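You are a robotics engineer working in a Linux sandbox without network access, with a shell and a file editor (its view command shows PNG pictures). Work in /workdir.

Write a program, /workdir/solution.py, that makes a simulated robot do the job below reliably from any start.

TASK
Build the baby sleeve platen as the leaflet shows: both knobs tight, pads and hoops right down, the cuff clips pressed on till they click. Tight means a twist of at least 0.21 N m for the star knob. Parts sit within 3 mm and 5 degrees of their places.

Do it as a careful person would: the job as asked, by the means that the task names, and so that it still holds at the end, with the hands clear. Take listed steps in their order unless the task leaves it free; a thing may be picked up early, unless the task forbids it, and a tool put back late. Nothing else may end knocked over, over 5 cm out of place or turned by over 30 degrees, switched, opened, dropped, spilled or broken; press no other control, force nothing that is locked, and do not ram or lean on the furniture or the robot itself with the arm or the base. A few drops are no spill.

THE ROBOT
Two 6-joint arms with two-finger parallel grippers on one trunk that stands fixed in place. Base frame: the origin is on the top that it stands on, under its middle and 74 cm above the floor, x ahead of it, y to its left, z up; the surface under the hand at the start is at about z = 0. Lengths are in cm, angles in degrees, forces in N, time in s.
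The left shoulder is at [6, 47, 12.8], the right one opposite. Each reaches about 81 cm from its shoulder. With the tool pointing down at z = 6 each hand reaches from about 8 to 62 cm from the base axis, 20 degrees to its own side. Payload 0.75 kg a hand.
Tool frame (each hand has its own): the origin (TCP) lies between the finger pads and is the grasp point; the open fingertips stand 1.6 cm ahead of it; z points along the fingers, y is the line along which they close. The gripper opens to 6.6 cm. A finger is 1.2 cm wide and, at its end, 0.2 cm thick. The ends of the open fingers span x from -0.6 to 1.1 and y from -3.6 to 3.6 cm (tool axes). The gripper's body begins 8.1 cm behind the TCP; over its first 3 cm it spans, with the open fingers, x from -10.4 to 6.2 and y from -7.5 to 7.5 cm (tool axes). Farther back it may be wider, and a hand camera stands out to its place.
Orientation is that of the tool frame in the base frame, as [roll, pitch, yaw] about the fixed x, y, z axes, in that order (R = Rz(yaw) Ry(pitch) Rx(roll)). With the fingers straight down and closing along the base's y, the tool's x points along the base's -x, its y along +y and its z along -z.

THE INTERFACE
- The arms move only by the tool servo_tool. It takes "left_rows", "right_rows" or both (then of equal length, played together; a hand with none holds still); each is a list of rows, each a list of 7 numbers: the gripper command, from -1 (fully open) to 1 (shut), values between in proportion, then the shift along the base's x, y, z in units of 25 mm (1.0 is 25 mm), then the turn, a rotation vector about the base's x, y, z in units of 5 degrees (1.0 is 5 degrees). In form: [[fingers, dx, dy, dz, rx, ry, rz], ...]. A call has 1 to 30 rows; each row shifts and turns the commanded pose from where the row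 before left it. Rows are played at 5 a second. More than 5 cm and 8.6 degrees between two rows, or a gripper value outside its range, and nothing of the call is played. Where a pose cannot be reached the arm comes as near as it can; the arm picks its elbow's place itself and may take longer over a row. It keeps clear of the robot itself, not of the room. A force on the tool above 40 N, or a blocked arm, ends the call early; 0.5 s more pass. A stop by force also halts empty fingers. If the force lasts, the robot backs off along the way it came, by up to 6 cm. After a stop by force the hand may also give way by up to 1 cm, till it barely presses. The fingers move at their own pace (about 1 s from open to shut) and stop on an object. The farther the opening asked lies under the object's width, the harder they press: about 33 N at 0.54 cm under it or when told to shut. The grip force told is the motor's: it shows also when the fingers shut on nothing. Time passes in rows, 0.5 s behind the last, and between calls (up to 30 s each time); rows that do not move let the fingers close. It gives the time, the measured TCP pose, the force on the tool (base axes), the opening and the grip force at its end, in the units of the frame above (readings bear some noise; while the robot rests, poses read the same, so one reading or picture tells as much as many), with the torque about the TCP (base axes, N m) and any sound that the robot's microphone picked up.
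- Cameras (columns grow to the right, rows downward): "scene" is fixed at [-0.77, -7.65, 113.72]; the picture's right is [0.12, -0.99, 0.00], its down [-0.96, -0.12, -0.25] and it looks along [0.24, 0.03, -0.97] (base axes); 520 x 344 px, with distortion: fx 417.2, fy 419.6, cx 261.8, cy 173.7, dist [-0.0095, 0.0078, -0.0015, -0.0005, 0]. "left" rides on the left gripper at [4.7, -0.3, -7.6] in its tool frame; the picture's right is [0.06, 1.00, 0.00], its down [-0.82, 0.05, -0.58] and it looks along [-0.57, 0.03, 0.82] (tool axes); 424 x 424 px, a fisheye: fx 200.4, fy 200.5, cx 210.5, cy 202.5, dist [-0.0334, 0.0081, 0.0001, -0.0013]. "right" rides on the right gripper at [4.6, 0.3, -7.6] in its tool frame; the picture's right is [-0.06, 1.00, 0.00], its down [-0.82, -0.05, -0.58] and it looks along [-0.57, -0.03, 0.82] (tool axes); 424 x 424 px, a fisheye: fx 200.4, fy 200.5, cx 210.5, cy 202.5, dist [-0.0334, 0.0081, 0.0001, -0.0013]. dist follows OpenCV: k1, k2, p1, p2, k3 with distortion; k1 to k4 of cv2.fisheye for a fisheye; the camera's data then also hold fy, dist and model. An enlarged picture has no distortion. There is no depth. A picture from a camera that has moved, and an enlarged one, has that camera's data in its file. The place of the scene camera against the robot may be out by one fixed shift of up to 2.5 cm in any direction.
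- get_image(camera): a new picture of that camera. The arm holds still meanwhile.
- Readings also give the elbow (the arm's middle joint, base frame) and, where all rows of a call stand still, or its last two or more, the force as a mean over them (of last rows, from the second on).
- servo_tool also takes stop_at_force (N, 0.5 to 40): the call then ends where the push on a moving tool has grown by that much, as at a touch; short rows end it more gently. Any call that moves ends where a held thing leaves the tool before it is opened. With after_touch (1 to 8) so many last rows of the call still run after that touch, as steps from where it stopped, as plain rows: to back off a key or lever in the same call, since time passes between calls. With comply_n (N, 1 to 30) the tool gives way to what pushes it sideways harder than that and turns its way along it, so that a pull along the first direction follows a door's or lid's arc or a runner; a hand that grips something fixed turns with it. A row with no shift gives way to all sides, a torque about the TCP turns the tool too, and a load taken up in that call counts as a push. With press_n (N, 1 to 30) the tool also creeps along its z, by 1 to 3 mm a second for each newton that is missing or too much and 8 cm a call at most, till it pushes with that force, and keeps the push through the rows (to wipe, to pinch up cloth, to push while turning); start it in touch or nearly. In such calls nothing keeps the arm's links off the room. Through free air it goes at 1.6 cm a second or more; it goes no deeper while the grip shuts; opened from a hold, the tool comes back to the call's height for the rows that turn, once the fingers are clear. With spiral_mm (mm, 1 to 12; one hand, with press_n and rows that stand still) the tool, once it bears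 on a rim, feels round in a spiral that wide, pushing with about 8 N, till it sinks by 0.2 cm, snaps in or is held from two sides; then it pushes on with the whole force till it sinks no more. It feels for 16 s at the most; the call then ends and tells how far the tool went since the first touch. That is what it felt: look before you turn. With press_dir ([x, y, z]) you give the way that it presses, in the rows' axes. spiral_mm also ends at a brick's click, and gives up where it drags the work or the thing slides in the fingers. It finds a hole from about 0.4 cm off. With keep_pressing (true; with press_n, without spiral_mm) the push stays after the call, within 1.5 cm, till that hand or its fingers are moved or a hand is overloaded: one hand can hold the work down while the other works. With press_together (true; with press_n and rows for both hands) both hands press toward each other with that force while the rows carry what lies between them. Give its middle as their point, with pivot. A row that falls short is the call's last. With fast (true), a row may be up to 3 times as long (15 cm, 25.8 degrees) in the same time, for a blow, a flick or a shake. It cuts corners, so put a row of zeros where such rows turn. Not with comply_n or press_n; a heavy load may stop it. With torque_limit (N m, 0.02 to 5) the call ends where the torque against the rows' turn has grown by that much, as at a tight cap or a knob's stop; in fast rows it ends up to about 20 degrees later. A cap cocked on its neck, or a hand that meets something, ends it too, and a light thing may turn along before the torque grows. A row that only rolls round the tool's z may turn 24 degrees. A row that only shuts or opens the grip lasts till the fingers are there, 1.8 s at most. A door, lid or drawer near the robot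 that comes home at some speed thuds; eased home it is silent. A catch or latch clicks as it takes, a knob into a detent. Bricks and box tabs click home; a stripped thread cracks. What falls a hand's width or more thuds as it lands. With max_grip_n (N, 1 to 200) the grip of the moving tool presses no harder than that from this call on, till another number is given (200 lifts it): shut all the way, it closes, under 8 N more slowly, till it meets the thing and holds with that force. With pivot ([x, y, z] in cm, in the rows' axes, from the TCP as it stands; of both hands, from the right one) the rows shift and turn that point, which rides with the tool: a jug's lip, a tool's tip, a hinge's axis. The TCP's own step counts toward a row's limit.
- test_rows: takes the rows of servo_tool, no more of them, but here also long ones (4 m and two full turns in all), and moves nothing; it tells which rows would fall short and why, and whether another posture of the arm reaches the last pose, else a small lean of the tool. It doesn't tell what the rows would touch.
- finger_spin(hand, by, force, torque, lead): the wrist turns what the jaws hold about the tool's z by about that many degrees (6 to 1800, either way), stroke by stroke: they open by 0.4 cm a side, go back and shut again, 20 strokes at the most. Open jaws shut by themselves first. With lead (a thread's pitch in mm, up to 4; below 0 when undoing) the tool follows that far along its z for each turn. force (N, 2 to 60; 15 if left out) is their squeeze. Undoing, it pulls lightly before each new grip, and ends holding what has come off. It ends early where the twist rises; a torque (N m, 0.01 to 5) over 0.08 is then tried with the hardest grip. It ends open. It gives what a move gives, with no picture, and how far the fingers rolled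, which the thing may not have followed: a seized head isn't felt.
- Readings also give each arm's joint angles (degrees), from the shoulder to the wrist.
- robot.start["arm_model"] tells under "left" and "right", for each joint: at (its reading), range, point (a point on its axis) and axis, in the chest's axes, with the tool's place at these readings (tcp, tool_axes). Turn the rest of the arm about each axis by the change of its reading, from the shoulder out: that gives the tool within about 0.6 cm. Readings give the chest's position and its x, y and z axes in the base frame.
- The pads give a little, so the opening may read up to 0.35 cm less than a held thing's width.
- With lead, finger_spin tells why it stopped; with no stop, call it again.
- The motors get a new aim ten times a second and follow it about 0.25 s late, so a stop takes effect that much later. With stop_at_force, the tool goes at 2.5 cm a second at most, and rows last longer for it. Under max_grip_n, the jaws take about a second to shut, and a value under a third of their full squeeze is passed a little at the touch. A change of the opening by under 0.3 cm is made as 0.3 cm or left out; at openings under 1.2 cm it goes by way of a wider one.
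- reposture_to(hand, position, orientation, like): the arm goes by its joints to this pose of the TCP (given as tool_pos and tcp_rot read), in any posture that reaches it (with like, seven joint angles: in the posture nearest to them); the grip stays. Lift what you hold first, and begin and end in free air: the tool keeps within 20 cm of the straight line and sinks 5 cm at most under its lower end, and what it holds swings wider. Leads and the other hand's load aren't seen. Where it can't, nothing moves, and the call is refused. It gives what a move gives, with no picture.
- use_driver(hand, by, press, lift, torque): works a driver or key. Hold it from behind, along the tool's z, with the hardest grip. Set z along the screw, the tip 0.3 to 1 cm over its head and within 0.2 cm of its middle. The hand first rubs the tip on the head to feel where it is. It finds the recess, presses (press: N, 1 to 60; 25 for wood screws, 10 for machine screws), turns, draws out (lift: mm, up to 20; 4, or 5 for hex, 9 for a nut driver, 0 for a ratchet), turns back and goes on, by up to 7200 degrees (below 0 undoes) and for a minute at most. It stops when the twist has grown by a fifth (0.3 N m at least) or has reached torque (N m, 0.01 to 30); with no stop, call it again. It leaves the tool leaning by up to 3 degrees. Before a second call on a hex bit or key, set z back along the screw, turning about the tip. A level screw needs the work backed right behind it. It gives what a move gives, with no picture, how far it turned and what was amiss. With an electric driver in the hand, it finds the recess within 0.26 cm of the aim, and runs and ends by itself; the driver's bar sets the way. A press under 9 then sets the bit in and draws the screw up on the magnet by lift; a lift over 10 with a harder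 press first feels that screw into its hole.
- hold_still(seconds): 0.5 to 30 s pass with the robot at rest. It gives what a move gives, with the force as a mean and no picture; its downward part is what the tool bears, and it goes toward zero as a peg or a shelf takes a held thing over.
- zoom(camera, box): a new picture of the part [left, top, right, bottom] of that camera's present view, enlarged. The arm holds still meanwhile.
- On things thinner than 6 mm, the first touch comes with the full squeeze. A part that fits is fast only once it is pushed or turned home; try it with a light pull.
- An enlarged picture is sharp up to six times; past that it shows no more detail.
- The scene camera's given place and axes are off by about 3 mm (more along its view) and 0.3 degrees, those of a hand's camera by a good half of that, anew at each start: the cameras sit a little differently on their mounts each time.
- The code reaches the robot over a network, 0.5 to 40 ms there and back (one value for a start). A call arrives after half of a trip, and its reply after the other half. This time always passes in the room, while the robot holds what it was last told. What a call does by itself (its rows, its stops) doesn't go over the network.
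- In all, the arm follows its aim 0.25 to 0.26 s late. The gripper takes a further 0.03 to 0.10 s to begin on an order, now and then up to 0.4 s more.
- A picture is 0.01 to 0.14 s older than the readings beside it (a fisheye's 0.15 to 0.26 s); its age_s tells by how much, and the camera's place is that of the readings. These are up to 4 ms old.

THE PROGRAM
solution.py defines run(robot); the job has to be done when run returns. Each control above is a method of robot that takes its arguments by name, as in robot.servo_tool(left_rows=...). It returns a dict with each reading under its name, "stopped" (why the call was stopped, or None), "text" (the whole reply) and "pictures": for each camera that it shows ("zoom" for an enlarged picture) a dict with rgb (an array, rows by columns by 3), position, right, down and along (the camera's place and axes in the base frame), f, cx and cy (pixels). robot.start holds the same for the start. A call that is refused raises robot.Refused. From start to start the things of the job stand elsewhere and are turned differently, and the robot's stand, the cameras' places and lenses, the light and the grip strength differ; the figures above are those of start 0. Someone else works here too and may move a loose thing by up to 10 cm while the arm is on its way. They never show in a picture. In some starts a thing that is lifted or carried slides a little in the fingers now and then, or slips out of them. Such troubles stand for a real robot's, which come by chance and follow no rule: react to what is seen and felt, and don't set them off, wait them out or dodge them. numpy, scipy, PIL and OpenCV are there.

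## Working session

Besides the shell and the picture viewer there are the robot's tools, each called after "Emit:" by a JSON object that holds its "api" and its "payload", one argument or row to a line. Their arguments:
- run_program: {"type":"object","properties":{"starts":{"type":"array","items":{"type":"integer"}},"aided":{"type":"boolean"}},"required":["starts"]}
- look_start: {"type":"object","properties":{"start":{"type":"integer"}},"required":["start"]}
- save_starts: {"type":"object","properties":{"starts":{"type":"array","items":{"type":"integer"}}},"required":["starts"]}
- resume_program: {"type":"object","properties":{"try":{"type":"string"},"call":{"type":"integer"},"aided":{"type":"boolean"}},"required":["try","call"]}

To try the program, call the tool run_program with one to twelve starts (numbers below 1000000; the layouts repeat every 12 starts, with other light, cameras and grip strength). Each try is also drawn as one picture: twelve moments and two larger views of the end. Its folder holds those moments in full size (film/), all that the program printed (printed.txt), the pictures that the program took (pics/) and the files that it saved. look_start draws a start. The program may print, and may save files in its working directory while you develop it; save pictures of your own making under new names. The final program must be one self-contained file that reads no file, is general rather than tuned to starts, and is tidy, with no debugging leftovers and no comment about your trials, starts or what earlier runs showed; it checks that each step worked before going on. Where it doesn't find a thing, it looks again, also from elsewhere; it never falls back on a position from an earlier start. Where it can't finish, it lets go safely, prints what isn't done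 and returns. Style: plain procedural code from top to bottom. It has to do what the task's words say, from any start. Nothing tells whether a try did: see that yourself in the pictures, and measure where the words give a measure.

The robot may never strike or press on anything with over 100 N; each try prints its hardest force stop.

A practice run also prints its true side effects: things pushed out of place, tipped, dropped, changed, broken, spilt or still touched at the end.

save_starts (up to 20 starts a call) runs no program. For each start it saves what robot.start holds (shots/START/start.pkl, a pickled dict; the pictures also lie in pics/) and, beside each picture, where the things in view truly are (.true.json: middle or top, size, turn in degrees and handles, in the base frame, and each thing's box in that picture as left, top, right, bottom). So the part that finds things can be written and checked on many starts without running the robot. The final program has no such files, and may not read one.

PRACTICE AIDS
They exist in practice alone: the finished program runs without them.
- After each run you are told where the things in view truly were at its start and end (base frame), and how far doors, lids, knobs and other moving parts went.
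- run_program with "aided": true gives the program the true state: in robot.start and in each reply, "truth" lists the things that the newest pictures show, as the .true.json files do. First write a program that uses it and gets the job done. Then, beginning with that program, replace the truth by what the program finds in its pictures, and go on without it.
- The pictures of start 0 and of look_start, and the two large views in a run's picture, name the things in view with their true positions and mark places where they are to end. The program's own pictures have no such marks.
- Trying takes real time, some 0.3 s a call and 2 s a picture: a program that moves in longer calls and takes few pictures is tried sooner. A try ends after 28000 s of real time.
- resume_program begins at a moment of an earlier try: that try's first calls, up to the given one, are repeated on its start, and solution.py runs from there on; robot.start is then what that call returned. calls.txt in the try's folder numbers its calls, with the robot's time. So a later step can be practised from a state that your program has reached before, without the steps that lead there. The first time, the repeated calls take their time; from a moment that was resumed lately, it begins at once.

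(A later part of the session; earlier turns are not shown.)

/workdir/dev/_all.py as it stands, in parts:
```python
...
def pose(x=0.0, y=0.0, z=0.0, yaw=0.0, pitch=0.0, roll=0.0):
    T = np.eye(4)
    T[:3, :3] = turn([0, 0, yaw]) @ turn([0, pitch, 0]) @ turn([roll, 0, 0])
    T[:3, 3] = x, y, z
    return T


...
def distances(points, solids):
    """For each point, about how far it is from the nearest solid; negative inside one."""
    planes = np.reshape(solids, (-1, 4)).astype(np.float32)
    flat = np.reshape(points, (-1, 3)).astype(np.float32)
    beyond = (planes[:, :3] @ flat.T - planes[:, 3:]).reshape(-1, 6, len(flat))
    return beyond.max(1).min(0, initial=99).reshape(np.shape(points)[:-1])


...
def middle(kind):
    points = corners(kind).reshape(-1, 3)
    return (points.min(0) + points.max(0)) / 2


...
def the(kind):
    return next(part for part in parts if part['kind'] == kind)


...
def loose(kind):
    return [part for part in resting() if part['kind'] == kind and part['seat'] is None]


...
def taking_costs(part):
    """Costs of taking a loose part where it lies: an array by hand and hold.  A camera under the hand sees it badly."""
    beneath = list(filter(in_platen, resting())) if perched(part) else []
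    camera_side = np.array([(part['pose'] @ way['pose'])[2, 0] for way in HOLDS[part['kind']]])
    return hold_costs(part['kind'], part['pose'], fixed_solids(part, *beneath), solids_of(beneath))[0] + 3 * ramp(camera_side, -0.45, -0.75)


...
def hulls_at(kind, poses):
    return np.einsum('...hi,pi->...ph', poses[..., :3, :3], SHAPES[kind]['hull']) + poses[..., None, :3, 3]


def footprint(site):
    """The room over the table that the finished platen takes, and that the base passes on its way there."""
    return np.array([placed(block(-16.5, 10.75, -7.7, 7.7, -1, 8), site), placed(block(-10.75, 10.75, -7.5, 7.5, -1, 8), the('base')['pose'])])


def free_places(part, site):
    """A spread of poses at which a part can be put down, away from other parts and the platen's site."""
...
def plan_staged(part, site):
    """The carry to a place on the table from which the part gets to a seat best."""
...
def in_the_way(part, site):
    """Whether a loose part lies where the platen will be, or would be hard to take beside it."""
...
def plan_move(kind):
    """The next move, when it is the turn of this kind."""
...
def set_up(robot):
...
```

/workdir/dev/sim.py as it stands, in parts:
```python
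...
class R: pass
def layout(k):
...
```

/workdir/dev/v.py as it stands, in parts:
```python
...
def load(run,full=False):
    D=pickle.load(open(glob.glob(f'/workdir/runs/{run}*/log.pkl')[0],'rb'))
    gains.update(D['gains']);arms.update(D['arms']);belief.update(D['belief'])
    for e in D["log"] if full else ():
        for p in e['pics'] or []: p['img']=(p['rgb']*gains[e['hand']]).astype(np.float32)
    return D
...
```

```bash
cd /workdir && cat src/50_look.py
```

```text
# ---------------------------------------------------------------- looking with a hand's camera

gains = {}                              # white balance of each camera
TILE = 120                              # side of an enlarged part of a hand's picture
SLIPS = [pose(), pose(1), pose(-1), pose(z=0.6),        # how a held part may have slid or tipped between the fingertips
         *[pose(0.36, 0, 1.2, pitch=way * pitch) @ pose(-0.36, 0, -1.2) for pitch in (7, 14, 22, 30, 40, 50) for way in (1, -1)]]
COVERED = dict(clip=0.82, knob=0.62)     # the least coverage of parts whose other rests have edges that might fit
FLAT = spread(1, 1, 0.25, 0.8, 0.8, 10)  # how a part on the table may differ from a first guess
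ROUGH = spread(2, 2, 2, 5, 5, 10)       # the same for a hand whose errors are not yet known


def take(robot, camera, box=None):
    if box is None:
        now.update(robot.get_image(camera=camera))
    else:
        now.update(robot.zoom(camera=camera, box=[int(round(edge)) for edge in box]))
    pic = now['pictures'][camera if box is None else 'zoom']
    if camera not in gains and table_colour(pic['rgb']) is not None:
        gains[camera] = white_gains(pic['rgb'])
    return balanced(pic, gains.get(camera, 1.0))


def camera_pose(pic):
    T = pose(*pic['position'])
    T[:3, :3] = Rotation.from_matrix(np.c_[pic['right'], pic['down'], pic['along']]).as_matrix()
    return T


def carried_over(pic, T):
    """The picture as it would have been taken with everything moved by T."""
    right, down, along, position = (T @ camera_pose(pic))[:3].T
    return dict(pic, right=right, down=down, along=along, position=position, robot=placed(pic['robot'], T))


def stamp(hand, pics, T):
    """Give a hand's pictures the place that its camera has with the tool at T, and the robot's solids."""
    fingers = np.array([finger_solid(side, now[hand + '_grip_width']) for side in (1, -1)])
    solids = np.concatenate([placed(fingers, T, 0.06), trunk_solids(), arm_solids(other(hand), joints(other(hand)))])
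    right, down, along, position = (T @ arms[hand]['camera'])[:3].T
    for pic in pics:
        pic.update(right=right, down=down, along=along, position=position, robot=solids)


def photograph(robot, hand, points=()):
    """The hand's picture, and enlarged ones round these points, once the arm is at rest."""
    now.update(robot.hold_still(seconds=0.5))
    pics, centres = [take(robot, hand)], []
    stamp(hand, pics, tool(hand))
    middle_pixel = np.array([pics[0]['cx'], pics[0]['cy']])
    for point in points:
        out = project(pics[0], np.array(point)) - middle_pixel
        centre = middle_pixel + out * min(1, 140 / size(out))
        if size(out) < 200 and all(np.abs(centre - c).max() > 0.35 * TILE for c in centres):
            centres.append(centre)
            pics.append(take(robot, hand, [*centre - TILE / 2, *centre + TILE / 2]))
    stamp(hand, pics, tool(hand))
    return pics


def find_fingers(robot, hand):
    """Correct the camera's place on the gripper by where it sees the open fingers."""
    set_fingers(robot, hand, OPEN)
    T = tool(hand)
    pics = photograph(robot, hand, apply(T, [(0.4, 3.5, 1), (0.4, -3.5, 1)]))
    for pic in pics:
        pic['robot'] = NO_SOLIDS
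    seen, _, share, count = fit_pose(pics, [('fingers', pose())], T, spread(0.2, 0.2, 0.25, 0.01, 0.01, 0.01, axes=T),
                                     NO_SOLIDS, (0.7, 0.4, 0.2, 0.1, 0.06))
    print('  fingers', hand, (inv(T) @ seen)[:3, 3].round(2), round(share, 2), count)  # dev
    if share > 0.6:
        arms[hand]['camera'] = inv(seen) @ T @ arms[hand]['camera']
    return share > 0.6


def load_solids(hand, T):
    load = arms[hand]['load']
    return NO_SOLIDS if load is None else placed(SHAPES[load['kind']]['solids'], T @ load['grip'], 0.12)


def recognise(hand, pics, some, origin, guess):
    """Fit known parts in the hand's picture as one group, and learn the arm's errors from them.

    Gives the pose of their origin in the tool frame, or None."""
    T, is_platen, bodies = tool(hand), any(map(in_platen, some)), bodies_of(some, origin)
    blockers = np.concatenate([load_solids(hand, T), solids_of(resting(*some), guess)])
    fits = [fit_bodies(pics[:1], bodies, guess @ origin, spread(0.7, 0.7, 0.7, 2, 2, 2), blockers, reaches)
            for reaches in ((0.7, 0.35, 0.15), (1.6, 1.2, 0.6, 0.3, 0.15))]
    seen, doubt, share, count, steps = fits[fits[1][3] > 1.1 * fits[0][3]]
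    print('  orient', 'platen' if is_platen else 'loose', gap(seen, origin).round(2), round(share, 2), count, 'sd', np.sqrt(np.diag(doubt)).round(2), [round(p['sway'] + s[5], 1) for p, s in zip(some, steps) if p['kind'] == 'bed' and is_platen])  # dev
    record('orient', hand, pics[:1], [(b[0], moved(seen, s)) for b, s in zip(bodies, steps)], blockers)  # dev
    if share < 0.5 or count < 40:
        return None
    pushed = learn(hand, seen, origin, 2 * doubt + spread(0.12, 0.12, 0.1, 0.3, 0.3, 0.35), is_platen)
    if pushed is None:
        return None
    for part, step in zip(some, steps):
        part['sway'] = float(np.clip(part['sway'] + step[5], -SWAY, SWAY))
    move_platen(moved(the('base')['pose'], pushed))
    stamp(hand, pics, tool(hand))
    return inv(T) @ seen


def orient(hand, pics, guess=np.eye(4)):
    """A view: a hand's pictures, and the motions that take the known poses to where they show things:
    one for the platen (None if it isn't made out), and one for the loose parts."""
    base = recognise(hand, pics, list(filter(in_platen, resting())), the('base')['pose'], guess)
    origin = pose(*apply(tool(hand), (0, 0, 3))[:2])
    near = [part for part in resting() if not in_platen(part) and part['kind'] != 'leaflet'
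            and size(part['pose'][:2, 3] - origin[:2, 3]) < 22 + tool(hand)[2, 3] / 2]
    seen = recognise(hand, pics, near, origin, np.eye(4))
    return dict(pics=pics, platen=None if base is None else tool(hand) @ base @ inv(the('base')['pose']),
                left_over=np.eye(4) if seen is None else tool(hand) @ seen @ inv(origin))


def look(robot, hand, points=()):
    return orient(hand, photograph(robot, hand, points))


def by_its_holes(pics, riser, T, blockers):
    """The pose of a riser that is seen at T, turned round or rolled over as the holes in its top show; or None."""
    upright, holes = T if lean(T) < 45 else T @ inv(ON_SIDE), np.zeros(2)
    for end, x in itertools.product((0, 1), RULES['riser']['keys'][:, 0]):
        rings = np.c_[np.vstack([ring(x, 0, 0.18, 8), ring(x, 0, 0.75, 8)]), np.full(16, RISER)]
        points = apply(upright @ pose(yaw=180 * end), rings)
        for pic in pics[::-1]:
            uv = project(pic, points)
            if in_view(pic, uv).all() and not hidden(pic['position'], points, np.concatenate([pic['robot'], blockers])).any():
                hole, top = np.split(sample(pic['img'], uv[None])[0], 2)
                holes[end] += min(np.linalg.norm(hole - top.mean(0), axis=1).mean() / (size(top.mean(0)) + 10), 0.4) - 0.15
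                break
    print('  holes', holes.round(2))  # dev
    if holes.max() > 0.15:
        return upright @ pose(yaw=180 * (holes[1] > holes[0] + 0.1))
    if lean(T) > 45 or holes.max() > -0.08:
        return T
    return None if riser['source'] is None else rolled_over(riser, T)


def rolled_over(riser, T):
    """The pose of a riser that seems to stand at T but lies on its side, having rolled away from where it was taken."""
    return T @ pose(yaw=180 * (apply(inv(T), riser['source'])[1] < 0)) @ ON_SIDE


def fit_part(pics, kind, expected, doubt, blockers, slides=(0,)):
    """A part's pose near the expected one, or slid so far along its length; and the share of its edges that agree."""
    starts = [pose(yaw=yaw) for yaw in range(-24, 37, 12)] if kind == 'knob' else [pose(slide) for slide in slides]
    fits = [fit_pose(pics, [(kind, pose())], expected @ S, doubt, blockers, (0.9, 0.5, 0.25, 0.12, 0.07)) for S in starts]
    T, _, share, count = max(fits, key=lambda fit: fit[2] - 0.02 * size(gap(expected, fit[0])[:3]))
    print('  measure', kind, gap(expected, T).round(2), round(share, 2), count, [round(fit[2], 2) for fit in fits])  # dev
    return min(alike(kind, T), key=lambda S: size(gap(S, expected)[3:])), share * (count >= 25)


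def measure(hand, view, part, afresh):
    """Where a part is in the view, or None if it is not about where it was.  Afresh, less is taken for granted."""
    kind, pics, left_over = part['kind'], view['pics'], view['left_over']
    if (in_platen(part) or perched(part)) and view['platen'] is not None:
        left_over = view['platen']
    blockers = np.concatenate([solids_of(resting(part), left_over), load_solids(hand, tool(hand))])
    doubt = spread(0.3, 0.3, 0.2, 1.5, 1.5, 10) if part['seat'] is not None or perched(part) else FLAT
    slides = (0, 1.5, -1.5, 3, -3) if afresh and not in_platen(part) and kind != 'clip' else (0,)
    T, share = fit_part(pics, kind, left_over @ part['pose'], doubt, blockers, slides)
    record('measure', hand, pics, [([(kind, pose())], T)], blockers)  # dev
    if kind in ('clip', 'knob'): print('  cover', round(coverage(pics, kind, T, blockers), 2))  # dev
    if kind == 'riser' and part['seat'] is None and share > 0.35:
        lie = by_its_holes(pics, part, T, blockers)
        if lie is None:
            return None
        if size(gap(T, lie)[3:]) > 45:
            part['pose'] = settled(kind, inv(left_over) @ lie)
            raise Trouble('the riser lies another way round')
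    if share < 0.55 or (afresh and kind in COVERED and part['seat'] is None and coverage(pics, kind, T, blockers) < COVERED[kind]):
        return None
    if not in_platen(part):
        part['pose'] = settled(kind, inv(left_over) @ T)
    return T


def measure_load(hand, pics):
    """Note how the part lies between the fingers.  Tells whether it could be made out.

    It is taken to lie about as it was gripped, unless a slipped pose suits the pictures better."""
    load, T = arms[hand]['load'], tool(hand)
    squashed = np.diag([1, (now[hand + '_grip_width'] + 0.11) / 3 if load['kind'] == 'pad' else 1, 1, 1])
    shapes = [(load['kind'], load['gripped'] @ squashed)]
    best = fit_pose(pics, shapes, T, spread(0.1, 0.06, 0.1, 1, 1, 1, axes=T), NO_SOLIDS, (0.15, 0.08, 0.05))
    slipped = False
    for k, slip in enumerate(SLIPS):
        if best[2] > (0.75 if k else 0.9):
            break
        fit = fit_pose(pics, shapes, T @ slip, spread(0.4, 0.1, 0.4, 1.5, 5, 1.5, axes=T), NO_SOLIDS,
                       (0.6, 0.3, 0.15, 0.08, 0.05))
        if fit[2] > best[2] + 0.04:
            best, slipped = fit, True
    seen, doubt, share, count = best
    print('  load', load['kind'], gap(np.eye(4), inv(T) @ seen).round(2), round(share, 2), count, slipped * 'SLIPPED')  # dev
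    record('load', hand, pics, [(shapes, seen)], tool=T)  # dev
    if share < 0.45 or count < 25:
        return False
    load['grip'] = inv(T) @ seen @ load['gripped']
    if slipped:
        load['gripped'] = load['grip']
    return True


def find_again(view, part):
    """Search the view for a loose part that is not where it was.  It counts as lost if it isn't there.

    Gives its pose in the view if it lies much as it did."""
    kind, left_over, before = part['kind'], view['left_over'], part['pose']
    centre = apply(before, middle(kind))[:2]
    found = find(view['pics'], kind, centre - 14, centre + 14, solids_of(resting(part), left_over), 1, FLAT)
    part['pose'] = laid(kind, inv(left_over) @ found[0]) if found else None
    for T in alike(kind, part['pose']) if found else ():
        if size(gap(before, T)[:3]) < 2.5 and size(gap(before, T)[3:]) < 12:
            part['pose'] = T
            return left_over @ T
    return None


def vantage(hand, target, height, yaws):
    """Clear joints from which the hand's camera looks at the target, with the tool at the first yaw that does."""
    poses = np.array([pose(*target[:2], height, yaw) @ pose(back, pitch=pitch, roll=180)
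                      for yaw in yaws for back, pitch in ((6, 0), (6, 20), (0, 0), (12, 20), (0, -20))])
    q = solve(hand, poses)
    good = (leeway(hand, q) > 3) & (clearance(hand, q, obstacles(hand), tool_balls(hand)) > 4)
    return q[good.argmax()] if good.any() else None


def calibrate(robot, hand):
    """Learn an arm's errors from looks at the base and the parts round it, with the tool turned different ways."""
    base, side, looks = the('base'), arms[hand]['side'], 0
    for turned, out, height in ((0, 0, 20), (90, 0, 14), (-90, 8, 14), (0, 22, 14)):
        yaws = side * (60 + turned + np.array([0, 25, -25, 50, -50]))
        q = vantage(hand, base['pose'][:3, 3] + [2, side * out, 0], height, yaws)
        if q is None:
            continue
        travel(robot, hand, q)
        pics, guess = photograph(robot, hand), np.eye(4)
        if looks < 2:
            centre = base['pose'][:2, 3]
            found = find(pics, 'base', centre - 16, centre + 16, NO_SOLIDS, 1, ROUGH)
            guess = found[0] @ inv(base['pose']) if found else guess
        looks += orient(hand, pics, guess)['platen'] is not None
    if looks < 2:
        raise Displaced("the %s hand's camera can't make out the base" % hand)
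    arms[hand]['calibrated'] = True


# ---------------------------------------------------------------- searching the table

TABLE = np.array([[-12, -62], [68, 62]])
SCENE_TILE = np.array([150, 100])


def missing():
    return [part for part in parts if part['pose'] is None and part['seat'] is None]


def find_platen(pics):
    """Note where the base is, with all that is built in on it, if the pictures show it."""
    taken = solids_of(resting())
    move_platen(pose())
    bodies = bodies_of(list(filter(in_platen, resting())), pose())
    fits = [fit_bodies(pics, bodies, S, FLAT, taken, (1.6, 1.2, 0.6, 0.3, 0.15, 0.1)) for kind in ('base', 'platen')
            for T in likely_poses(pics, kind, *TABLE, taken, 1) for S in variants(kind, T)]
    print('  find platen', [(fit[0][:3, 3].round(1), round(heading(fit[0])), round(fit[2], 2), fit[3]) for fit in fits])  # dev
    best = max((fit for fit in fits if fit[2] > 0.6), key=lambda fit: fit[3], default=None)
    move_platen(best and laid('base', best[0]))


def find_missing(pics, left_over=np.eye(4), low=TABLE[0], high=TABLE[1]):
    if the('base')['pose'] is None:
        unsettle(0.1)
        if built('riser'):
            return find_platen(pics)
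    for kind in dict.fromkeys(part['kind'] for part in missing()):
        lost = [part for part in missing() if part['kind'] == kind]
        bounds = (np.maximum(low, (35, -35)), np.minimum(high, (68, 35))) if kind == 'leaflet' else (low, high)
        if (bounds[1] - bounds[0]).min() > 10:
            for part, T in zip(lost, find(pics, kind, *bounds, solids_of(resting(), left_over), len(lost), FLAT)):
                part['pose'] = laid(kind, inv(left_over) @ T)


def find_on_platen(view):
    """Look for the missing parts on top of the platen.  One that lies on a seat counts as built in."""
    centre = apply(the('base')['pose'], (-3, 0, 0))[:2]
    for part, level in itertools.product(missing(), (DECK + RIM, DECK + BED, PLATE)):
        if part['pose'] is None and part['kind'] in RULES:
            kind, to_level = part['kind'], pose(z=-level)
            pics = [carried_over(pic, to_level @ inv(view['platen'])) for pic in view['pics']]
            for T in find(pics, kind, centre - 22, centre + 22, solids_of(resting(), to_level), 1, spread(1, 1, 0.8, 6, 6, 10)):
                part['pose'] = raised(T, level)
                for seat in (S for seat in free_seats(kind) if kind == next_kind() for S in alike(kind, seat)):
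                    if on_guides(kind, inv(seat_pose(kind, seat)) @ part['pose']):
                        part.update(seat=seat, home=False, tries=0)


def find_sides(pic):
    """Widen the table's known sides to where the scene camera's picture shows its top."""
    view, points = top_view([pic], (0, -74), (70, 74), 0)
    across = points[0, (likeness(np.nan_to_num(view), 'teal') > 0.5).mean(0) > 0.15, 1]
    scene['sides'] = [across.min(initial=scene['sides'][0]), across.max(initial=scene['sides'][1])]


def scene_pictures(robot):
    """The scene camera's picture, and enlarged ones that cover the table."""
    pics = [take(robot, 'scene')]
    find_sides(pics[0])
    pixels = project(pics[0], lattice((*TABLE[:, 0], *TABLE[:, 1], 0, 0), 6))
    low, high = np.maximum(pixels.min(0), 0), np.minimum(pixels.max(0), pics[0]['rgb'].shape[1::-1])
    counts = np.ceil((high - low - 10) / (SCENE_TILE - 10)).astype(int)
    for corner in itertools.product(*map(np.linspace, low, high - SCENE_TILE, counts)):
        if ((pixels > corner) & (pixels < corner + SCENE_TILE)).all(1).sum() > 3:
            pics.append(take(robot, 'scene', [*corner, *corner + SCENE_TILE]))
    solids = np.concatenate([trunk_solids(), *[arm_solids(hand, joints(hand)) for hand in HANDS]])
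    for pic in pics:
        pic['robot'] = solids
    for kind in ('base', 'bed', 'hoop'):
        if scene['lift'] is None:
            found = find(pics, kind, *TABLE, NO_SOLIDS, 1, spread(1, 1, 1.5, 0.3, 0.3, 10))
            scene['lift'] = found[0][2, 3] if found else None
    for pic in pics:
        pic['position'] = pic['position'] - [0, 0, scene['lift'] or 0]
    return pics


def stand_aside(robot, eye, spots, wanted):
    """Put each arm where it hides least of the wanted spots from the eye.  Tells which stay hidden."""
    covered = np.zeros(len(spots), bool)
    for hand in HANDS:
        q = np.array([stance + [arms[hand]['side'] * swing, 0, 0, 0, 0, 0] for stance in STANCES[:2] for swing in (0, 15, -30, -60)])
        q = q[clearance(hand, q, obstacles(hand), tool_balls(hand)) > 1]
        shadows = [hidden(eye, spots, arm_solids(hand, stance)) for stance in q]
        best = np.argmin([wanted[mask].sum() for mask in shadows])
        travel(robot, hand, q[best])
        covered |= shadows[best]
    return covered


def spot_base(robot, hand):
    """Look for the base with a hand's camera, whose errors may still be unknown."""
    park(robot, other(hand))
    q = vantage(hand, (24, 0), 24, arms[hand]['side'] * np.array([60, 30, 90]))
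    if q is not None:
        travel(robot, hand, q)
        pics = photograph(robot, hand)
        unsettle(1.5)
        if built('riser'):
            return find_platen(pics)
        for T in find(pics, 'base', *TABLE, NO_SOLIDS, 1, ROUGH):
            move_platen(laid('base', T))


def search(robot):
    """Find the missing parts: with the scene camera, the arms standing in different ways; then with the hands."""
    spots = lattice((0, 58, -52, 52, 0, 0), 4)
    wanted = np.ones(len(spots))
    for _ in range(3):
        if not missing():
            return
        covered = stand_aside(robot, scene['eye'], spots, wanted)
        wanted[~covered] *= 0.1
        pics = scene_pictures(robot)
        if scene['lift'] is not None:
            find_missing(pics)
        record('scene', 'scene', pics[:1], [([(p['kind'], p['pose']) for p in resting()], pose())])  # dev
    for hand in HANDS:
        if the('base')['pose'] is None:
            spot_base(robot, hand)
    for hand, spot in itertools.product(HANDS, (None, (18, 22), (40, 35), (38, 8), (18, 2), (24, 45))):
        if not missing() or the('base')['pose'] is None:
            return
        make_ready(robot, hand)
        target = np.multiply(spot, (1, arms[hand]['side'])) if spot else the('base')['pose'][:2, 3]
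        q = vantage(hand, target, 22, (0, 45, -45, 90, -90, 135, -135))
        if q is not None:
            travel(robot, hand, q)
            view = look(robot, hand)
            find_missing(view['pics'], view['left_over'], target - 25, target + 25)
            if not spot and view['platen'] is not None:
                find_on_platen(view)


def make_ready(robot, hand):
    """Give this hand the table, and see that its errors are known."""
    park(robot, other(hand))
    for _ in range(2):
        if not arms[hand]['fingers found']:
            arms[hand]['fingers found'] = find_fingers(robot, hand)
        if not arms[hand]['calibrated']:
            calibrate(robot, hand)
```

```bash
cd /workdir && cat > dev/t52.py <<'E'
import sys; sys.argv=sys.argv[:1]
exec(open('/workdir/dev/sim.py').read().split("if __name__")[0])
things=layout(4)
r=R();r.start=pickle.load(open('/workdir/shots/4/start.pkl','rb'));set_up(r)
for kind,S in things: next(p for p in parts if p['kind']==kind and p['pose'] is None)['pose']=S
print([(p['kind']) for p in parts if p['pose'] is None])
bed=max(loose('bed'),key=lambda p:p['pose'][1,3])
site=the('base')['pose']
for x,y,a in ((6.3,27.2,144),(7.2,27.4,149),(5.6,27.6,147),(8.9,26.4,149)):
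    bed['pose']=pose(x,y,0,a)@pose(*-middle('bed')*(1,1,0))
    print(x,y,a,'way',in_the_way(bed,site),'room',distances(hulls_at('bed',bed['pose']),footprint(site)).min().round(1),'taking',taking_costs(bed).min().round(1),np.nonzero(taking_costs(bed)<np.inf),'places',len(free_places(bed,site)),'staged',plan_staged(bed,site)['cost'])
    p=plan_move('riser');print('   ',p['part']['kind'],p['hold'],p['cost'],p['target'][:2,3])
E
python3 dev/t52.py
```

```text
[]
6.3 27.2 144 way True room -1.4 taking 2.1 (array([0, 0, 0, 0, 0, 0, 0, 0, 0, 0, 0, 0, 0, 0, 0, 0, 0, 0, 0, 0]), array([ 4,  6, 10, 12, 16, 18, 20, 22, 24, 26, 32, 34, 38, 40, 44, 46, 48, 50, 52, 54])) places 32 staged 16.80934789424248
    bed 4 16.80934789424248 [51. 48.]
7.2 27.4 149 way True room -1.4 taking 1.5 (array([0, 0, 0, 0, 0, 0, 0, 0, 0, 0, 0, 0, 0, 0, 0, 0, 0, 0, 0, 0, 0, 0, 0]), array([ 2,  4,  6,  8, 10, 12, 16, 18, 20, 22, 24, 26, 30, 32, 34, 38, 40, 44, 46, 48, 50, 52, 54])) places 32 staged 15.651795417505115
    bed 22 15.651795417505115 [51. 48.]
5.6 27.6 147 way True room -1.3 taking 2.1 (array([0, 0, 0, 0, 0, 0, 0, 0, 0, 0, 0, 0, 0, 0, 0, 0, 0, 0, 0, 0]), array([ 4,  6, 10, 12, 16, 18, 20, 22, 24, 26, 32, 34, 38, 40, 44, 46, 48, 50, 52, 54])) places 32 staged 16.78817908254423
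    bed 4 16.78817908254423 [51. 48.]
8.9 26.4 149 way True room -2.4 taking 1.5 (array([0, 0, 0, 0, 0, 0, 0, 0, 0, 0, 0, 0, 0, 0, 0, 0, 0, 0, 0, 0, 0, 0, 0, 0, 0, 0, 0, 0]), array([ 2,  4,  6,  8, 10, 12, 14, 16, 18, 20, 21, 22, 24, 26, 30, 32, 34, 36, 38, 40, 42, 44, 46, 48, 49, 50, 52, 54])) places 32 staged 15.378937090031606
    bed 2 15.378937090031606 [51. 48.]
```

```bash
cd /workdir && sed -n 790,835p runs/048_start53/out.txt | grep -v -e '\[rec' -e surprise -e measure | cut -c1-250; echo; sed -n 1066,1090p runs/048_start53/out.txt | grep -v -e '\[rec' -e surprise -e measure | cut -c1-250;  grep -n "def remarks" -A10 dev/hook.py
```

```text
  width 2.72 25.2
  stroke 166.0 [30.15 -4.15  8.25] [2.3, 3.6, 5.2] [0.03, 0.04, 0.04] False
  knob [ 0.04  0.05  0.05  1.25 -1.51 -1.6 ] 0.88 [30.05 -4.17  5.74]
    steered [0.03 0.   0.06] [-0.1 -0.1 -0.1]
  width 2.8 24.4
  stroke 166.0 [30.16 -4.13  8.27] [3.3, 4.1, 5.0] [0.07, -0.02, 0.03] False
  knob [-0.    0.    0.07  1.16 -1.25 -1.79] 0.87 [30.05 -4.16  5.71]
    steered [-0.01 -0.09  0.03] [-0.2 -0.1  0.2]
  width 2.72 24.6
  stroke 167.0 [30.13 -4.21  8.17] [3.7, 2.8, 5.3] [0.03, -0.06, 0.01] False
  knob [ 0.03  0.01  0.03  1.1  -1.72  3.6 ] 0.88 [30.05 -4.18  5.6 ]
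    steered [ 0.   -0.07 -0.14] [-0.6  0.3  0.1]
  width 2.8 25.2
  stroke 166.0 [30.14 -4.15  7.88] [0.4, 1.2, 6.0] [0.05, -0.07, 0.06] False
  knob [-0.   -0.    0.07  1.32 -0.69  5.56] 0.84 [30.01 -4.17  5.51]
    steered [ 0.08  0.04 -0.03] [ 0.1 -0.5  0.3]
  width 2.76 24.9
  stroke 166.0 [30.15 -4.07  7.96] [2.2, 3.0, 5.2] [0.0, 0.17, 0.08] False
  knob [-0.01 -0.06  0.04  0.51 -0.63 -1.69] 0.82 [30.01 -4.23  5.45]
    steered [ 0.01 -0.05  0.03] [-0.2 -0.3  0.1]
  width 2.72 25.1
  stroke 166.0 [30.12 -4.21  7.9 ] [1.7, 3.7, 5.3] [0.11, 0.07, 0.07] False
  knob [ 0.03  0.01  0.05  0.98 -1.39 -1.93] 0.87 [30.01 -4.19  5.36]
    steered [ 0.03 -0.05  0.09] [ 0.4  0.  -0. ]
  width 2.8 25.0
  stroke 155.0 [29.68 -2.5   8.02] [0.9, 1.3, 0.8] [-0.07, 0.02, -0.05] True
  twists [0, 0.08, 0.03, 0.04, 0.06, 0.04, 0.04, 0.04, 0.05, 0.04, 0.05, 0.07, 0.03, 0.03, 0.01, 0.03, 0.03, 0.02, 0.04]
  knob [  0.24  -0.24  -0.03  -0.91   0.4  -35.72] 0.0 [29.97 -2.62  5.37]
Trying again: can't make out the knob on its stud
   TRUE star knob [33.2, 43.9, 1.2] -3.0 0 [0.0, 2.3]
   TRUE star knob [33.4, -3.5, 6.6] -68.0 0 [5.4, 7.7]

  knob [ 0.03  0.06 -0.01  1.24 -0.61 -0.06] 0.79 [24.69 -3.24  5.52]
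    steered [ 0.08 -0.05  0.03] [ 0.  -0.5 -0.2]
  width 2.8 25.1
  stroke 167.0 [24.81 -3.23  7.98] [1.2, 0.3, 5.4] [-0.01, -0.13, 0.06] False
  knob [ 0.01  0.08  0.05  0.3  -0.57  0.7 ] 0.73 [24.69 -3.3   5.43]
    steered [-0.08  0.   -0.07] [ 0.1 -0.1  0.1]
  width 2.76 25.2
  stroke 167.0 [24.78 -3.31  7.76] [-0.6, -0.8, 6.6] [-0.02, 0.1, 0.05] False
  knob [-0.    0.04  0.08  1.18  0.08  0.24] 0.76 [24.65 -3.24  5.33]
    steered [ 0.07 -0.04  0.01] [ 0.  -0.3 -0.3]
  width 2.8 25.1
  stroke 131.0 [23.7  -1.64  8.02] [0.4, 0.6, 0.0] [-0.01, 0.02, -0.02] True
  twists [0, 0.0, 0.01, 0.09, 0.03, 0.06, 0.04, 0.02, 0.03, 0.05, 0.06, 0.09, 0.05, -0.01, 0.03, 0.03, 0.03, 0.03, 0.03, 0.04, 0.04, 0.04, 0.03, 0.07, 0.04, 0.04, 0.07, 0.04, 0.02, 0.04, 0.06, 0.04, 0.06, 0.02, 0.02, 0.08, 0.05, 0.04, 0.02, 0.04]
  knob [-0.1  -0.01 -0.04 -0.13  0.15  1.73] 0.24 [23.51 -1.55  5.45]
Trying again: can't make out the knob on its stud
   TRUE star knob [25.8, -4.8, 6.6] 80.0 0 [5.4, 7.7]
88:def remarks(hand):
89-    lines = [l for l in now['text'].split('\n') if l.strip() and not l.startswith(('left_', 'right_', 'chest', 't:', 'left joints allow', 'right joints allow', 'stops so far'))]
90-    if lines:
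91-        print('   REMARK', hand, joints(hand).round(), (arms[hand]['aim'] - joints(hand)).round(1), ' | '.join(lines)[:400])
```

View /workdir/runs/048_start48/film.png

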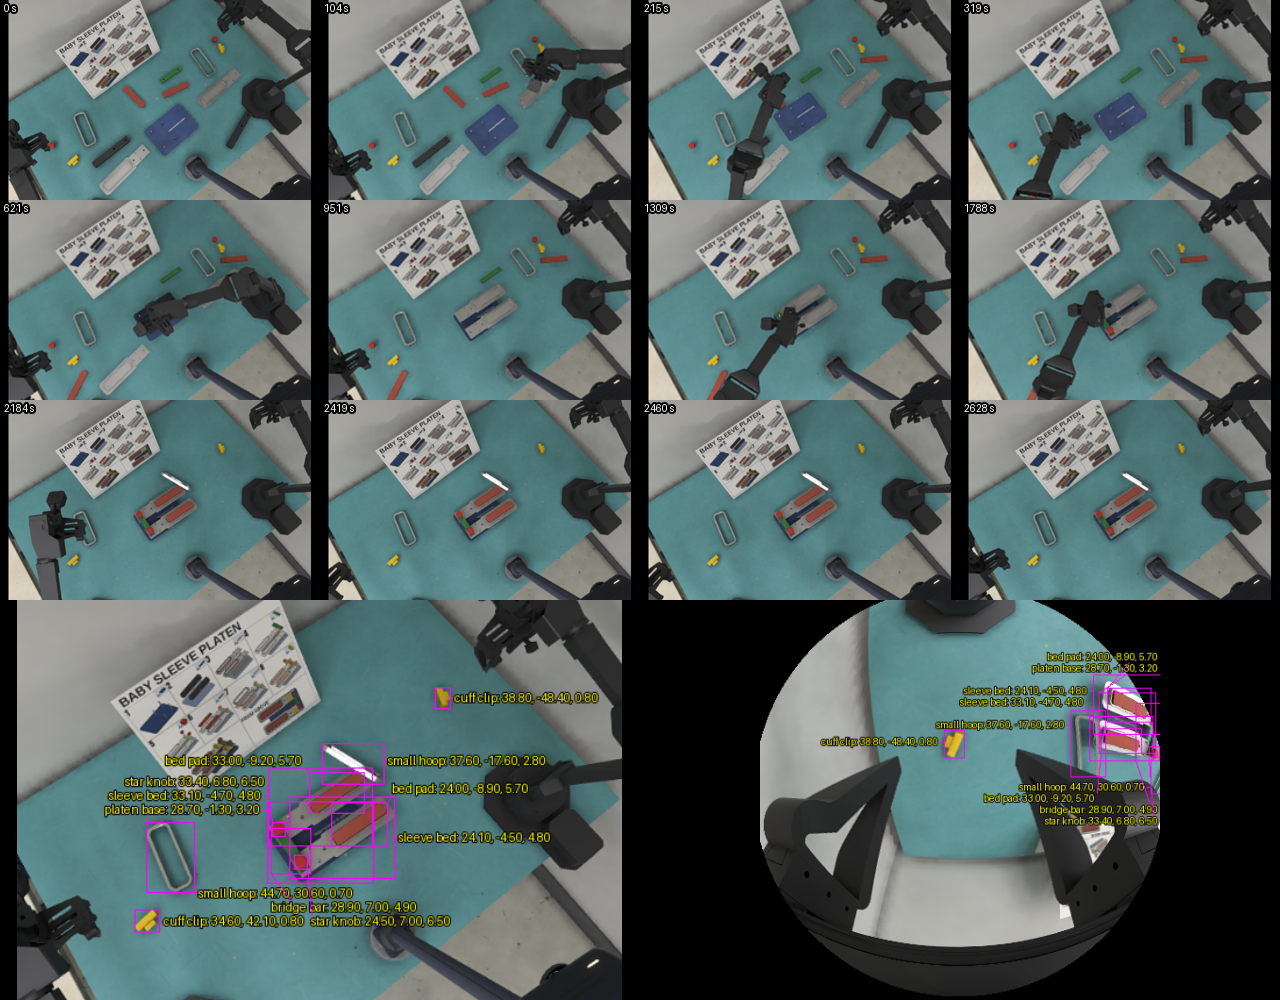

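```bash
cd /workdir && sed -n 1688,1768p runs/048_start48/out.txt | grep -v -e '\[rec' -e surprise -e steered -e orient | cut -c1-170; cat src/10_shapes.py | sed -n 1,181p
```

```text
  load hoop [ 0.   -0.02 -0.05 -0.1   0.14  0.03] 0.93 444 
  MARK 43 hoop held call 1472
  view (array([0.1, 3. ]), np.float64(0.05))
  travel right [ 55.  27.  74.   2.  80. 152.] ways 1 room 2.5 2.2
   REMARK right [42. 20. 84.  2. 79. 46.] [ -23.3  -18.3   28.4   -0.6  -13.4 -198.9] stopped in row 25 (right hand): the held thing left the tool; the commanded pose is 
Trying again: stopped in row 25 (right hand): the held thing left the tool; the commanded pose is now the measured one
   TRUE small hoop [44.7, 30.6, 0.7] 171.0 0 [0.0, 1.3]
   TRUE small hoop [37.6, -17.7, 2.8] 21.0 59 [0.0, 5.7]
  MARK 44 hoop call 1473
  travel left [ 15. -20. 100.   0. 100.   0.] ways 1 room 1.0 0.7
  travel right [-15. -20. 100.   0. 100.   0.] ways 1 room 7.3 2.5
  find hoop [ 36.3 -14.5   0.6] 0 16 0.19 89 0.3 0.84
  find hoop [ 39.3 -18.3   0.6] 0 21 0.21 112 0.26 0.98
  find hoop [ 40.3 -12.8   0.7] 0 27 0.15 76 0.26 0.8
  travel left [ 15. -20. 100.   0. 100.   0.] ways 1 room 1.0 0.7
  travel right [-15. -20. 100.   0. 100.   0.] ways 1 room 7.3 2.5
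  find hoop [ 35.9 -14.7   0.6] 0 16 0.21 98 0.29 0.84
  find hoop [ 39.4 -18.2   0.6] 0 21 0.22 117 0.27 0.98
  find hoop [ 40.5 -12.8   0.7] 0 27 0.16 82 0.25 0.8
  travel left [-30.  -5.  75.   0. 110.   0.] ways 1 room 1.7 0.6
  travel right [-15. -20. 100.   0. 100.   0.] ways 1 room 7.3 2.5
  find hoop [ 36.5 -14.5   0.7] 0 16 0.24 113 0.31 0.84
  find hoop [ 39.4 -18.2   0.6] 0 21 0.22 119 0.27 0.99
  find hoop [ 40.1 -12.7   0.6] 0 29 0.17 86 0.25 0.8
  travel right [  0. -20. 100.   0. 100.   0.] ways 1 room 8.1 2.5
  travel left [-72.  33.  45.  19.  93. 109.] ways 1 room 10.2 2.5
  find hoop [ 36.9 -15.3   0.7] 0 20 0.31 58 0.42 0.74
  find hoop [ 39.4 -19.8   0.7] 0 20 0.22 55 0.38 0.99
  find hoop [ 35.6 -21.3   0.7] 0 20 0.23 57 0.35 0.99
  find hoop [32.  -8.   0.4] 3 89 0.66 164 0.61 1.0
  find hoop [32.1 -3.2  0.5] 1 89 0.51 127 0.68 0.95
  find hoop [23.7 -1.4  0.1] 4 92 0.34 73 0.75 0.75
  state [[-0.41, -8.81, 1.21], [-0.4, -8.83, 0.65]] [-1.7 -2.3  0. ]
  state [[-13.59, 8.81, 1.21], [14.4, 8.83, 0.65]] [  -3.6    2.7 -179.9]
  state [[-0.41, 0.2, 1.21], [-0.4, 0.21, 0.65]] [-1.7 -2.3 -0.1]
  state [[-13.59, -0.2, 1.21], [14.4, -0.21, 0.65]] [  3.6  -2.7 179.9]
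PLAN hoop right 0 True [-7.8  4.5  4.4] 3.6 t 2193.4
  travel left [  0. -20. 100.   0. 100.   0.] ways 1 room 7.7 2.5
  travel right [ 53.  18.  81.   1.  79. 149.] ways 1 room 7.0 2.5
  measure hoop [ 0.23  1.18 -0.55 -2.35 -0.03 -0.01] 0.56 216 [0.5, 0.56, 0.5, 0.49, 0.48]
  measure hoop [ 0.03  0.   -0.54 -0.44  0.03 -0.01] 0.56 195 [0.56]
  measure hoop [-0.02  0.12 -0.24  0.17  0.   -0.02] 0.82 247 [0.82]
  closed in [ 0.12 -0.09  0.48  0.55 -0.77 -0.47]
  width 3.99 29.1
Trying again: the fingers missed the hoop
   TRUE small hoop [44.7, 30.6, 0.7] 171.0 0 [0.0, 1.3]
   TRUE small hoop [37.6, -17.7, 2.8] 21.0 59 [0.0, 5.7]
  MARK 45 hoop call 1553
PLAN hoop right 2 True [-7.8  4.5  4.4] 4.6 t 2221.1
  travel right [ 51.  14.  91.  10.  63. 143.] ways 1 room 4.2 2.5
# ---------------------------------------------------------------- shapes
# An edge point is a row: place, tangent, the normals of its two faces, and its sort.
# OUTLINE points count only where the part ends against what lies behind it, FACE
# points whenever their first face is seen.  POST and DETAIL are the same two without
# a telling colour.

OUTLINE, FACE, POST, DETAIL = range(4)
UP, DOWN = (0, 0, 1), (0, 0, -1)


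def line(a, b, face, other, sort, step=0.3):
    a, b = np.array(a, float), np.array(b, float)
    n = max(1, round(size(b - a) / step))
    along = (np.arange(n)[:, None] + 0.5) / n
    return np.hstack([a + (b - a) * along, np.tile([*unit(b - a), *face, *other, sort], (n, 1))])


def loop(corners, z, sort, face=UP, step=0.3, bevel=0.0):
    """Level edges through the corners, with the material on their left; bevel leans their first face outward."""
    edges = []
    for a, b in zip(corners, np.roll(corners, -1, 0)):
        side = unit(np.array([b[1] - a[1], a[0] - b[0], 0]))
        edges.append(line((*a, z), (*b, z), unit(face + bevel * side), side, sort, step))
    return np.vstack(edges)


def oblong(x0, x1, half, radius=0.0, radius_low=None):
    """Corners of a rounded rectangle, anticlockwise."""
    low = radius if radius_low is None else radius_low
    corners = []
    for k, (x, y, r) in enumerate([(x1, half, radius), (x0, half, low), (x0, -half, low), (x1, -half, radius)]):
        middle = np.array([x - r * (1 if k in (0, 3) else -1), y - r * np.sign(y)])
        for a in np.radians(90 * k + np.linspace(0, 90, 5 if r else 1)):
            corners.append(middle + r * np.array([np.cos(a), np.sin(a)]))
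    return np.array(corners)


def ring(x, y, radius, n=14):
    a = np.arange(n) * 2 * np.pi / n
    return np.c_[x + radius * np.cos(a), y + radius * np.sin(a)]


def circle(x, y, z, radius, sort=DETAIL, face=UP, n=14):
    return loop(ring(x, y, radius / np.cos(np.pi / n), n), z, sort, face, step=9)


def uprights(corners, z0, z1, sort=OUTLINE, step=0.3):
    sides = np.roll(corners, -1, 0) - corners
    normals = unit(np.c_[sides[:, 1], -sides[:, 0], np.zeros(len(sides))])
    return np.vstack([line((*c, z0), (*c, z1), n, m, sort, step)
                      for c, n, m in zip(corners, normals, np.roll(normals, 1, 0))])


def prism(corners, z0, z1):
    return np.vstack([loop(corners, z1, OUTLINE), loop(corners, z0, OUTLINE, DOWN), uprights(corners, z0, z1)])


def block(x0, x1, y0, y1, z0, z1):
    """A convex solid as rows (normal, offset): inside is normal . p <= offset."""
    return np.c_[np.vstack([np.eye(3), -np.eye(3)]), [x1, y1, z1, -x0, -y0, -z0]]


def placed(solids, T, margin=0.0):
    normals = solids[..., :3] @ T[:3, :3].T
    return np.concatenate([normals, (solids[..., 3] + normals @ T[:3, 3] + margin)[..., None]], -1)


def distances(points, solids):
    """For each point, about how far it is from the nearest solid; negative inside one."""
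    planes = np.reshape(solids, (-1, 4)).astype(np.float32)
    flat = np.reshape(points, (-1, 3)).astype(np.float32)
    beyond = (planes[:, :3] @ flat.T - planes[:, 3:]).reshape(-1, 6, len(flat))
    return beyond.max(1).min(0, initial=99).reshape(np.shape(points)[:-1])


def lattice(box, step):
    """Points that fill a box, its corners among them."""
    axes = [np.linspace(a, b, int(np.ceil((b - a) / step)) + 1) for a, b in np.reshape(box, (3, 2))]
    return np.array(list(itertools.product(*axes)))


def shape(colour, edges, boxes, rests=(), symmetry=1, solids=None, sheen=0.0):
    """A kind of part: its edges, the boxes that fill it, and the poses in which it can lie.

    A face that is seen more aslant than sheen (a cosine) mirrors the table, and its edges can't be trusted."""
    return dict(colour=colour, edges=np.vstack(edges), boxes=np.array(boxes, float), symmetry=symmetry, sheen=sheen,
                solids=np.array(solids or [block(*box) for box in boxes]), rests=[pose(), *rests],
                hull=np.vstack([lattice(box, 2.7) for box in boxes]))


def star(radius):
    a = np.arange(40) * np.pi / 20
    return (radius + 0.1 * np.cos(5 * a))[:, None] * np.c_[np.cos(a), np.sin(a)]


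def finger_corner(side, across, outer, back, opening):
    """A point on one of a finger's four long edges, so far back from its tip (tool frame)."""
    x = 0.855 + 0.236 * back if across > 0 else -0.132 - 0.254 * back
    y = 0.176 + 0.305 * back if outer > 0 else 0.044 * back
    return np.array([x, side * (opening / 2 + y), TIP - back])


def finger_edges(side):
    """Outline edges of the end of an open finger."""
    def at(across, outer, back):
        return finger_corner(side, across, outer, back, OPEN)
    flank = {1: unit(np.array([1, 0, 0.236])), -1: unit(np.array([-1, 0, 0.254]))}
    face = {1: unit(np.array([0, side, 0.305])), -1: unit(np.array([0, -side, -0.044]))}
    return np.vstack([*[line(at(a, b, 0), at(a, b, 3), flank[a], face[b], OUTLINE, 0.2) for a in flank for b in face],
                      line(at(1, -1, 0), at(-1, -1, 0), face[-1], UP, OUTLINE, 0.13)])


def finger_solid(side, opening):
    planes = []
    for normal, corner in (((1, 0, 0.236), (1, 1)), ((-1, 0, 0.254), (-1, 1)), ((0, side, 0.305), (1, 1)),
                           ((0, -side, -0.044), (1, -1)), (UP, (1, 1))):
        normal = unit(np.array(normal, float))
        planes.append([*normal, normal @ finger_corner(side, *corner, 0, opening)])
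    return np.array(planes + [[*DOWN, 7.5]])


TIP, OPEN = 1.6, 6.6                                          # fingertips ahead of the TCP; widest opening
SHEET = (0, -0.94, 0.34)                                      # the way the leaflet faces
PLATE, RISER, BAR = 1.0, 3.0, 1.0                             # heights of parts
BED, FLOOR, RIM = 0.4, 1.2, 1.6                               # of a bed's flange, and its pocket's floor and rim
STUD_X, PIN_X, ROW_Y, STUD_TOP, PIN_TOP = 8.25, 1.95, 4.5, 6.42, 5.03
BED_HOLE, POCKET_X, PEG_X = 11.6, -4.4, 7.9                   # along a bed
ROWS = (ROW_Y, -ROW_Y)
PINS = [(x, y, top) for x, top in ((STUD_X, STUD_TOP), (PIN_X, PIN_TOP)) for y in ROWS]
BED_OUTLINE = np.vstack([[[13.1, -2.6], [13.1, 2.6], [4.31, 2.6]], oblong(-13.1, 4.3, 3.2, 0.52, 1.53), [[4.31, -2.6]]])

ON_SIDE = pose(0, 1.5, 1.4, roll=90)                          # a riser that has fallen over
TIPPING = pose(0, -1.4, roll=36) @ pose(0, 1.4)               # one that stands on an edge, and will fall upright
STEM = np.array([placed(block(-0.72, 0.72, -0.3, 0.3, 0, 1.0), pose(yaw=yaw)) for yaw in (0, 45, 90, 135)])     # a knob's, of brass

SHAPES = {
    'base': shape('blue', [loop(oblong(-10.75, 10.75, 7.5, 1.18), PLATE, FACE),
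                           *[circle(x, y, top, 0.19) for x, y, top in PINS],
                           *[circle(PIN_X, y, PIN_TOP - 0.16, 0.3) for y in ROWS],
                           *[uprights(ring(x, y, 0.31, 16), 2.0, top - 0.2, POST) for x, y, top in PINS]],
                  [(-10.75, 10.75, -7.5, 7.5, 0, PLATE),
                   *[(x - 0.2, x + 0.2, y - 0.2, y + 0.2, PLATE, top - 0.2) for x, y, top in PINS]]),
    'bed': shape('metal', [loop(BED_OUTLINE, BED, FACE), circle(BED_HOLE, 0, BED, 0.37), circle(5.3, 0, BED, 0.37),
                           circle(PEG_X, 1.8, RIM, 0.14), circle(PEG_X, -1.8, RIM, 0.14),
                           loop(oblong(-11.87, 3.07, 1.95, 0.91), RIM, DETAIL, step=0.5),
                           loop(oblong(-11.56, 2.77, 1.665, 0.64)[::-1], RIM, DETAIL, step=0.5)],
                 [(-13.1, 4.3, -3.2, 3.2, 0, BED), (4.3, 13.1, -2.6, 2.6, 0, BED), (-11.7, 2.9, -1.9, 1.9, BED, RIM),
                  (7.75, 8.05, 1.65, 1.95, BED, RIM), (7.75, 8.05, -1.95, -1.65, BED, RIM)]),
    'hoop': shape('metal', [loop(oblong(-8.4, 8.4, 2.9, 1.9), 1.3, FACE),
                            loop(oblong(-7.62, 7.62, 2.115, 1.06)[::-1], 1.15, FACE)],
                  [(-7, 7, 2.2, 2.9, 0, 1.3), (-7, 7, -2.9, -2.2, 0, 1.3),
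                   (7.7, 8.4, -1.7, 1.7, 0, 1.3), (-8.4, -7.7, -1.7, 1.7, 0, 1.3)], symmetry=2),
    'riser': shape('black', [prism(oblong(-9.5, 9.5, 1.4), 0, RISER), circle(8.0, 0, RISER, 0.37),
                             circle(1.7, 0, RISER, 0.37)], [(-9.5, 9.5, -1.4, 1.4, 0, RISER)], rests=[ON_SIDE], sheen=0.27),
    'bar': shape('green', [loop(oblong(-6.2, 6.2, 1.19), BAR, FACE), *[circle(x, 0, BAR, 0.38) for x in ROWS]],
                 [(-6.2, 6.2, -1.2, 1.2, 0, BAR)], symmetry=2),
    'pad': shape('red', [loop(oblong(-7, 7, 1.49, 0.56), 0.9, FACE)], [(-7, 7, -1.5, 1.5, 0, 0.9)], symmetry=2),
    'knob': shape('red', [loop(star(1.225), 2.3, DETAIL), loop(star(1.395), 2.08, OUTLINE, bevel=0.8),
                          loop(star(1.395), 1.03, OUTLINE, DOWN), uprights(star(1.395), 1.03, 2.08, step=0.4),
                          circle(0, 0, 0, 0.75, POST, DOWN), circle(0, 0, 0, 0.33, face=DOWN)],
                  [(-1, 1, -1, 1, 1.0, 2.25), (-0.55, 0.55, -0.55, 0.55, 0, 1.0)],
                  rests=[*[pose(1.4, 0, 1.25, pitch=-81.5) @ pose(yaw=spin) for spin in (0, 24, 48)], pose(z=2.3, roll=180)], symmetry=5,
                  solids=[placed(block(-1.2, 1.2, -0.5, 0.5, 1.05, 2.15), pose(yaw=yaw)) for yaw in (0, 45, 90, 135)]),
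    'clip': shape('yellow', [prism(oblong(-0.8, 0.8, 2.6), 0, 1.6), prism(oblong(-0.38, 0.38, 1.23), 1.6, 2.78),
                             circle(0, 1.8, 0, 0.27, face=DOWN), circle(0, -1.8, 0, 0.27, face=DOWN)],
                  [(-0.8, 0.8, -2.6, 2.6, 0, 1.6), (-0.38, 0.38, -1.23, 1.23, 1.5, 2.78)],
                  rests=[pose(-1.2, 0, 0.8, pitch=90)], symmetry=2),
    'leaflet': shape('metal', [line((-21, 0, 0), (21, 0, 0), SHEET, (0, -0.34, -0.94), FACE, 1.0),
                               *[line((x, 0, 0), (x, 9.65, 26.5), SHEET, (x / 21, 0, 0), FACE, 1.0) for x in (21, -21)]],
                     [(-21, 21, 0, 3, -0.2, -0.1)],
                     solids=[np.vstack([block(-21, 21, 0, 20, 0, 26.5)[[0, 1, 2, 3, 5]], [*SHEET, 0]])]),
    'platen': shape('any', [circle(0, 0, 0, 1)], [(-16.4, 10.75, -7.7, 7.7, 1, 5.5)]),
    'fingers': shape('black', [finger_edges(1), finger_edges(-1)], [(0, 0.1, 0, 0.1, -40, -39)]),
}


def corners(kind):
    """The eight corners of each of a part's boxes."""
    return np.array([list(itertools.product(box[:2], box[2:4], box[4:])) for box in SHAPES[kind]['boxes']])
```

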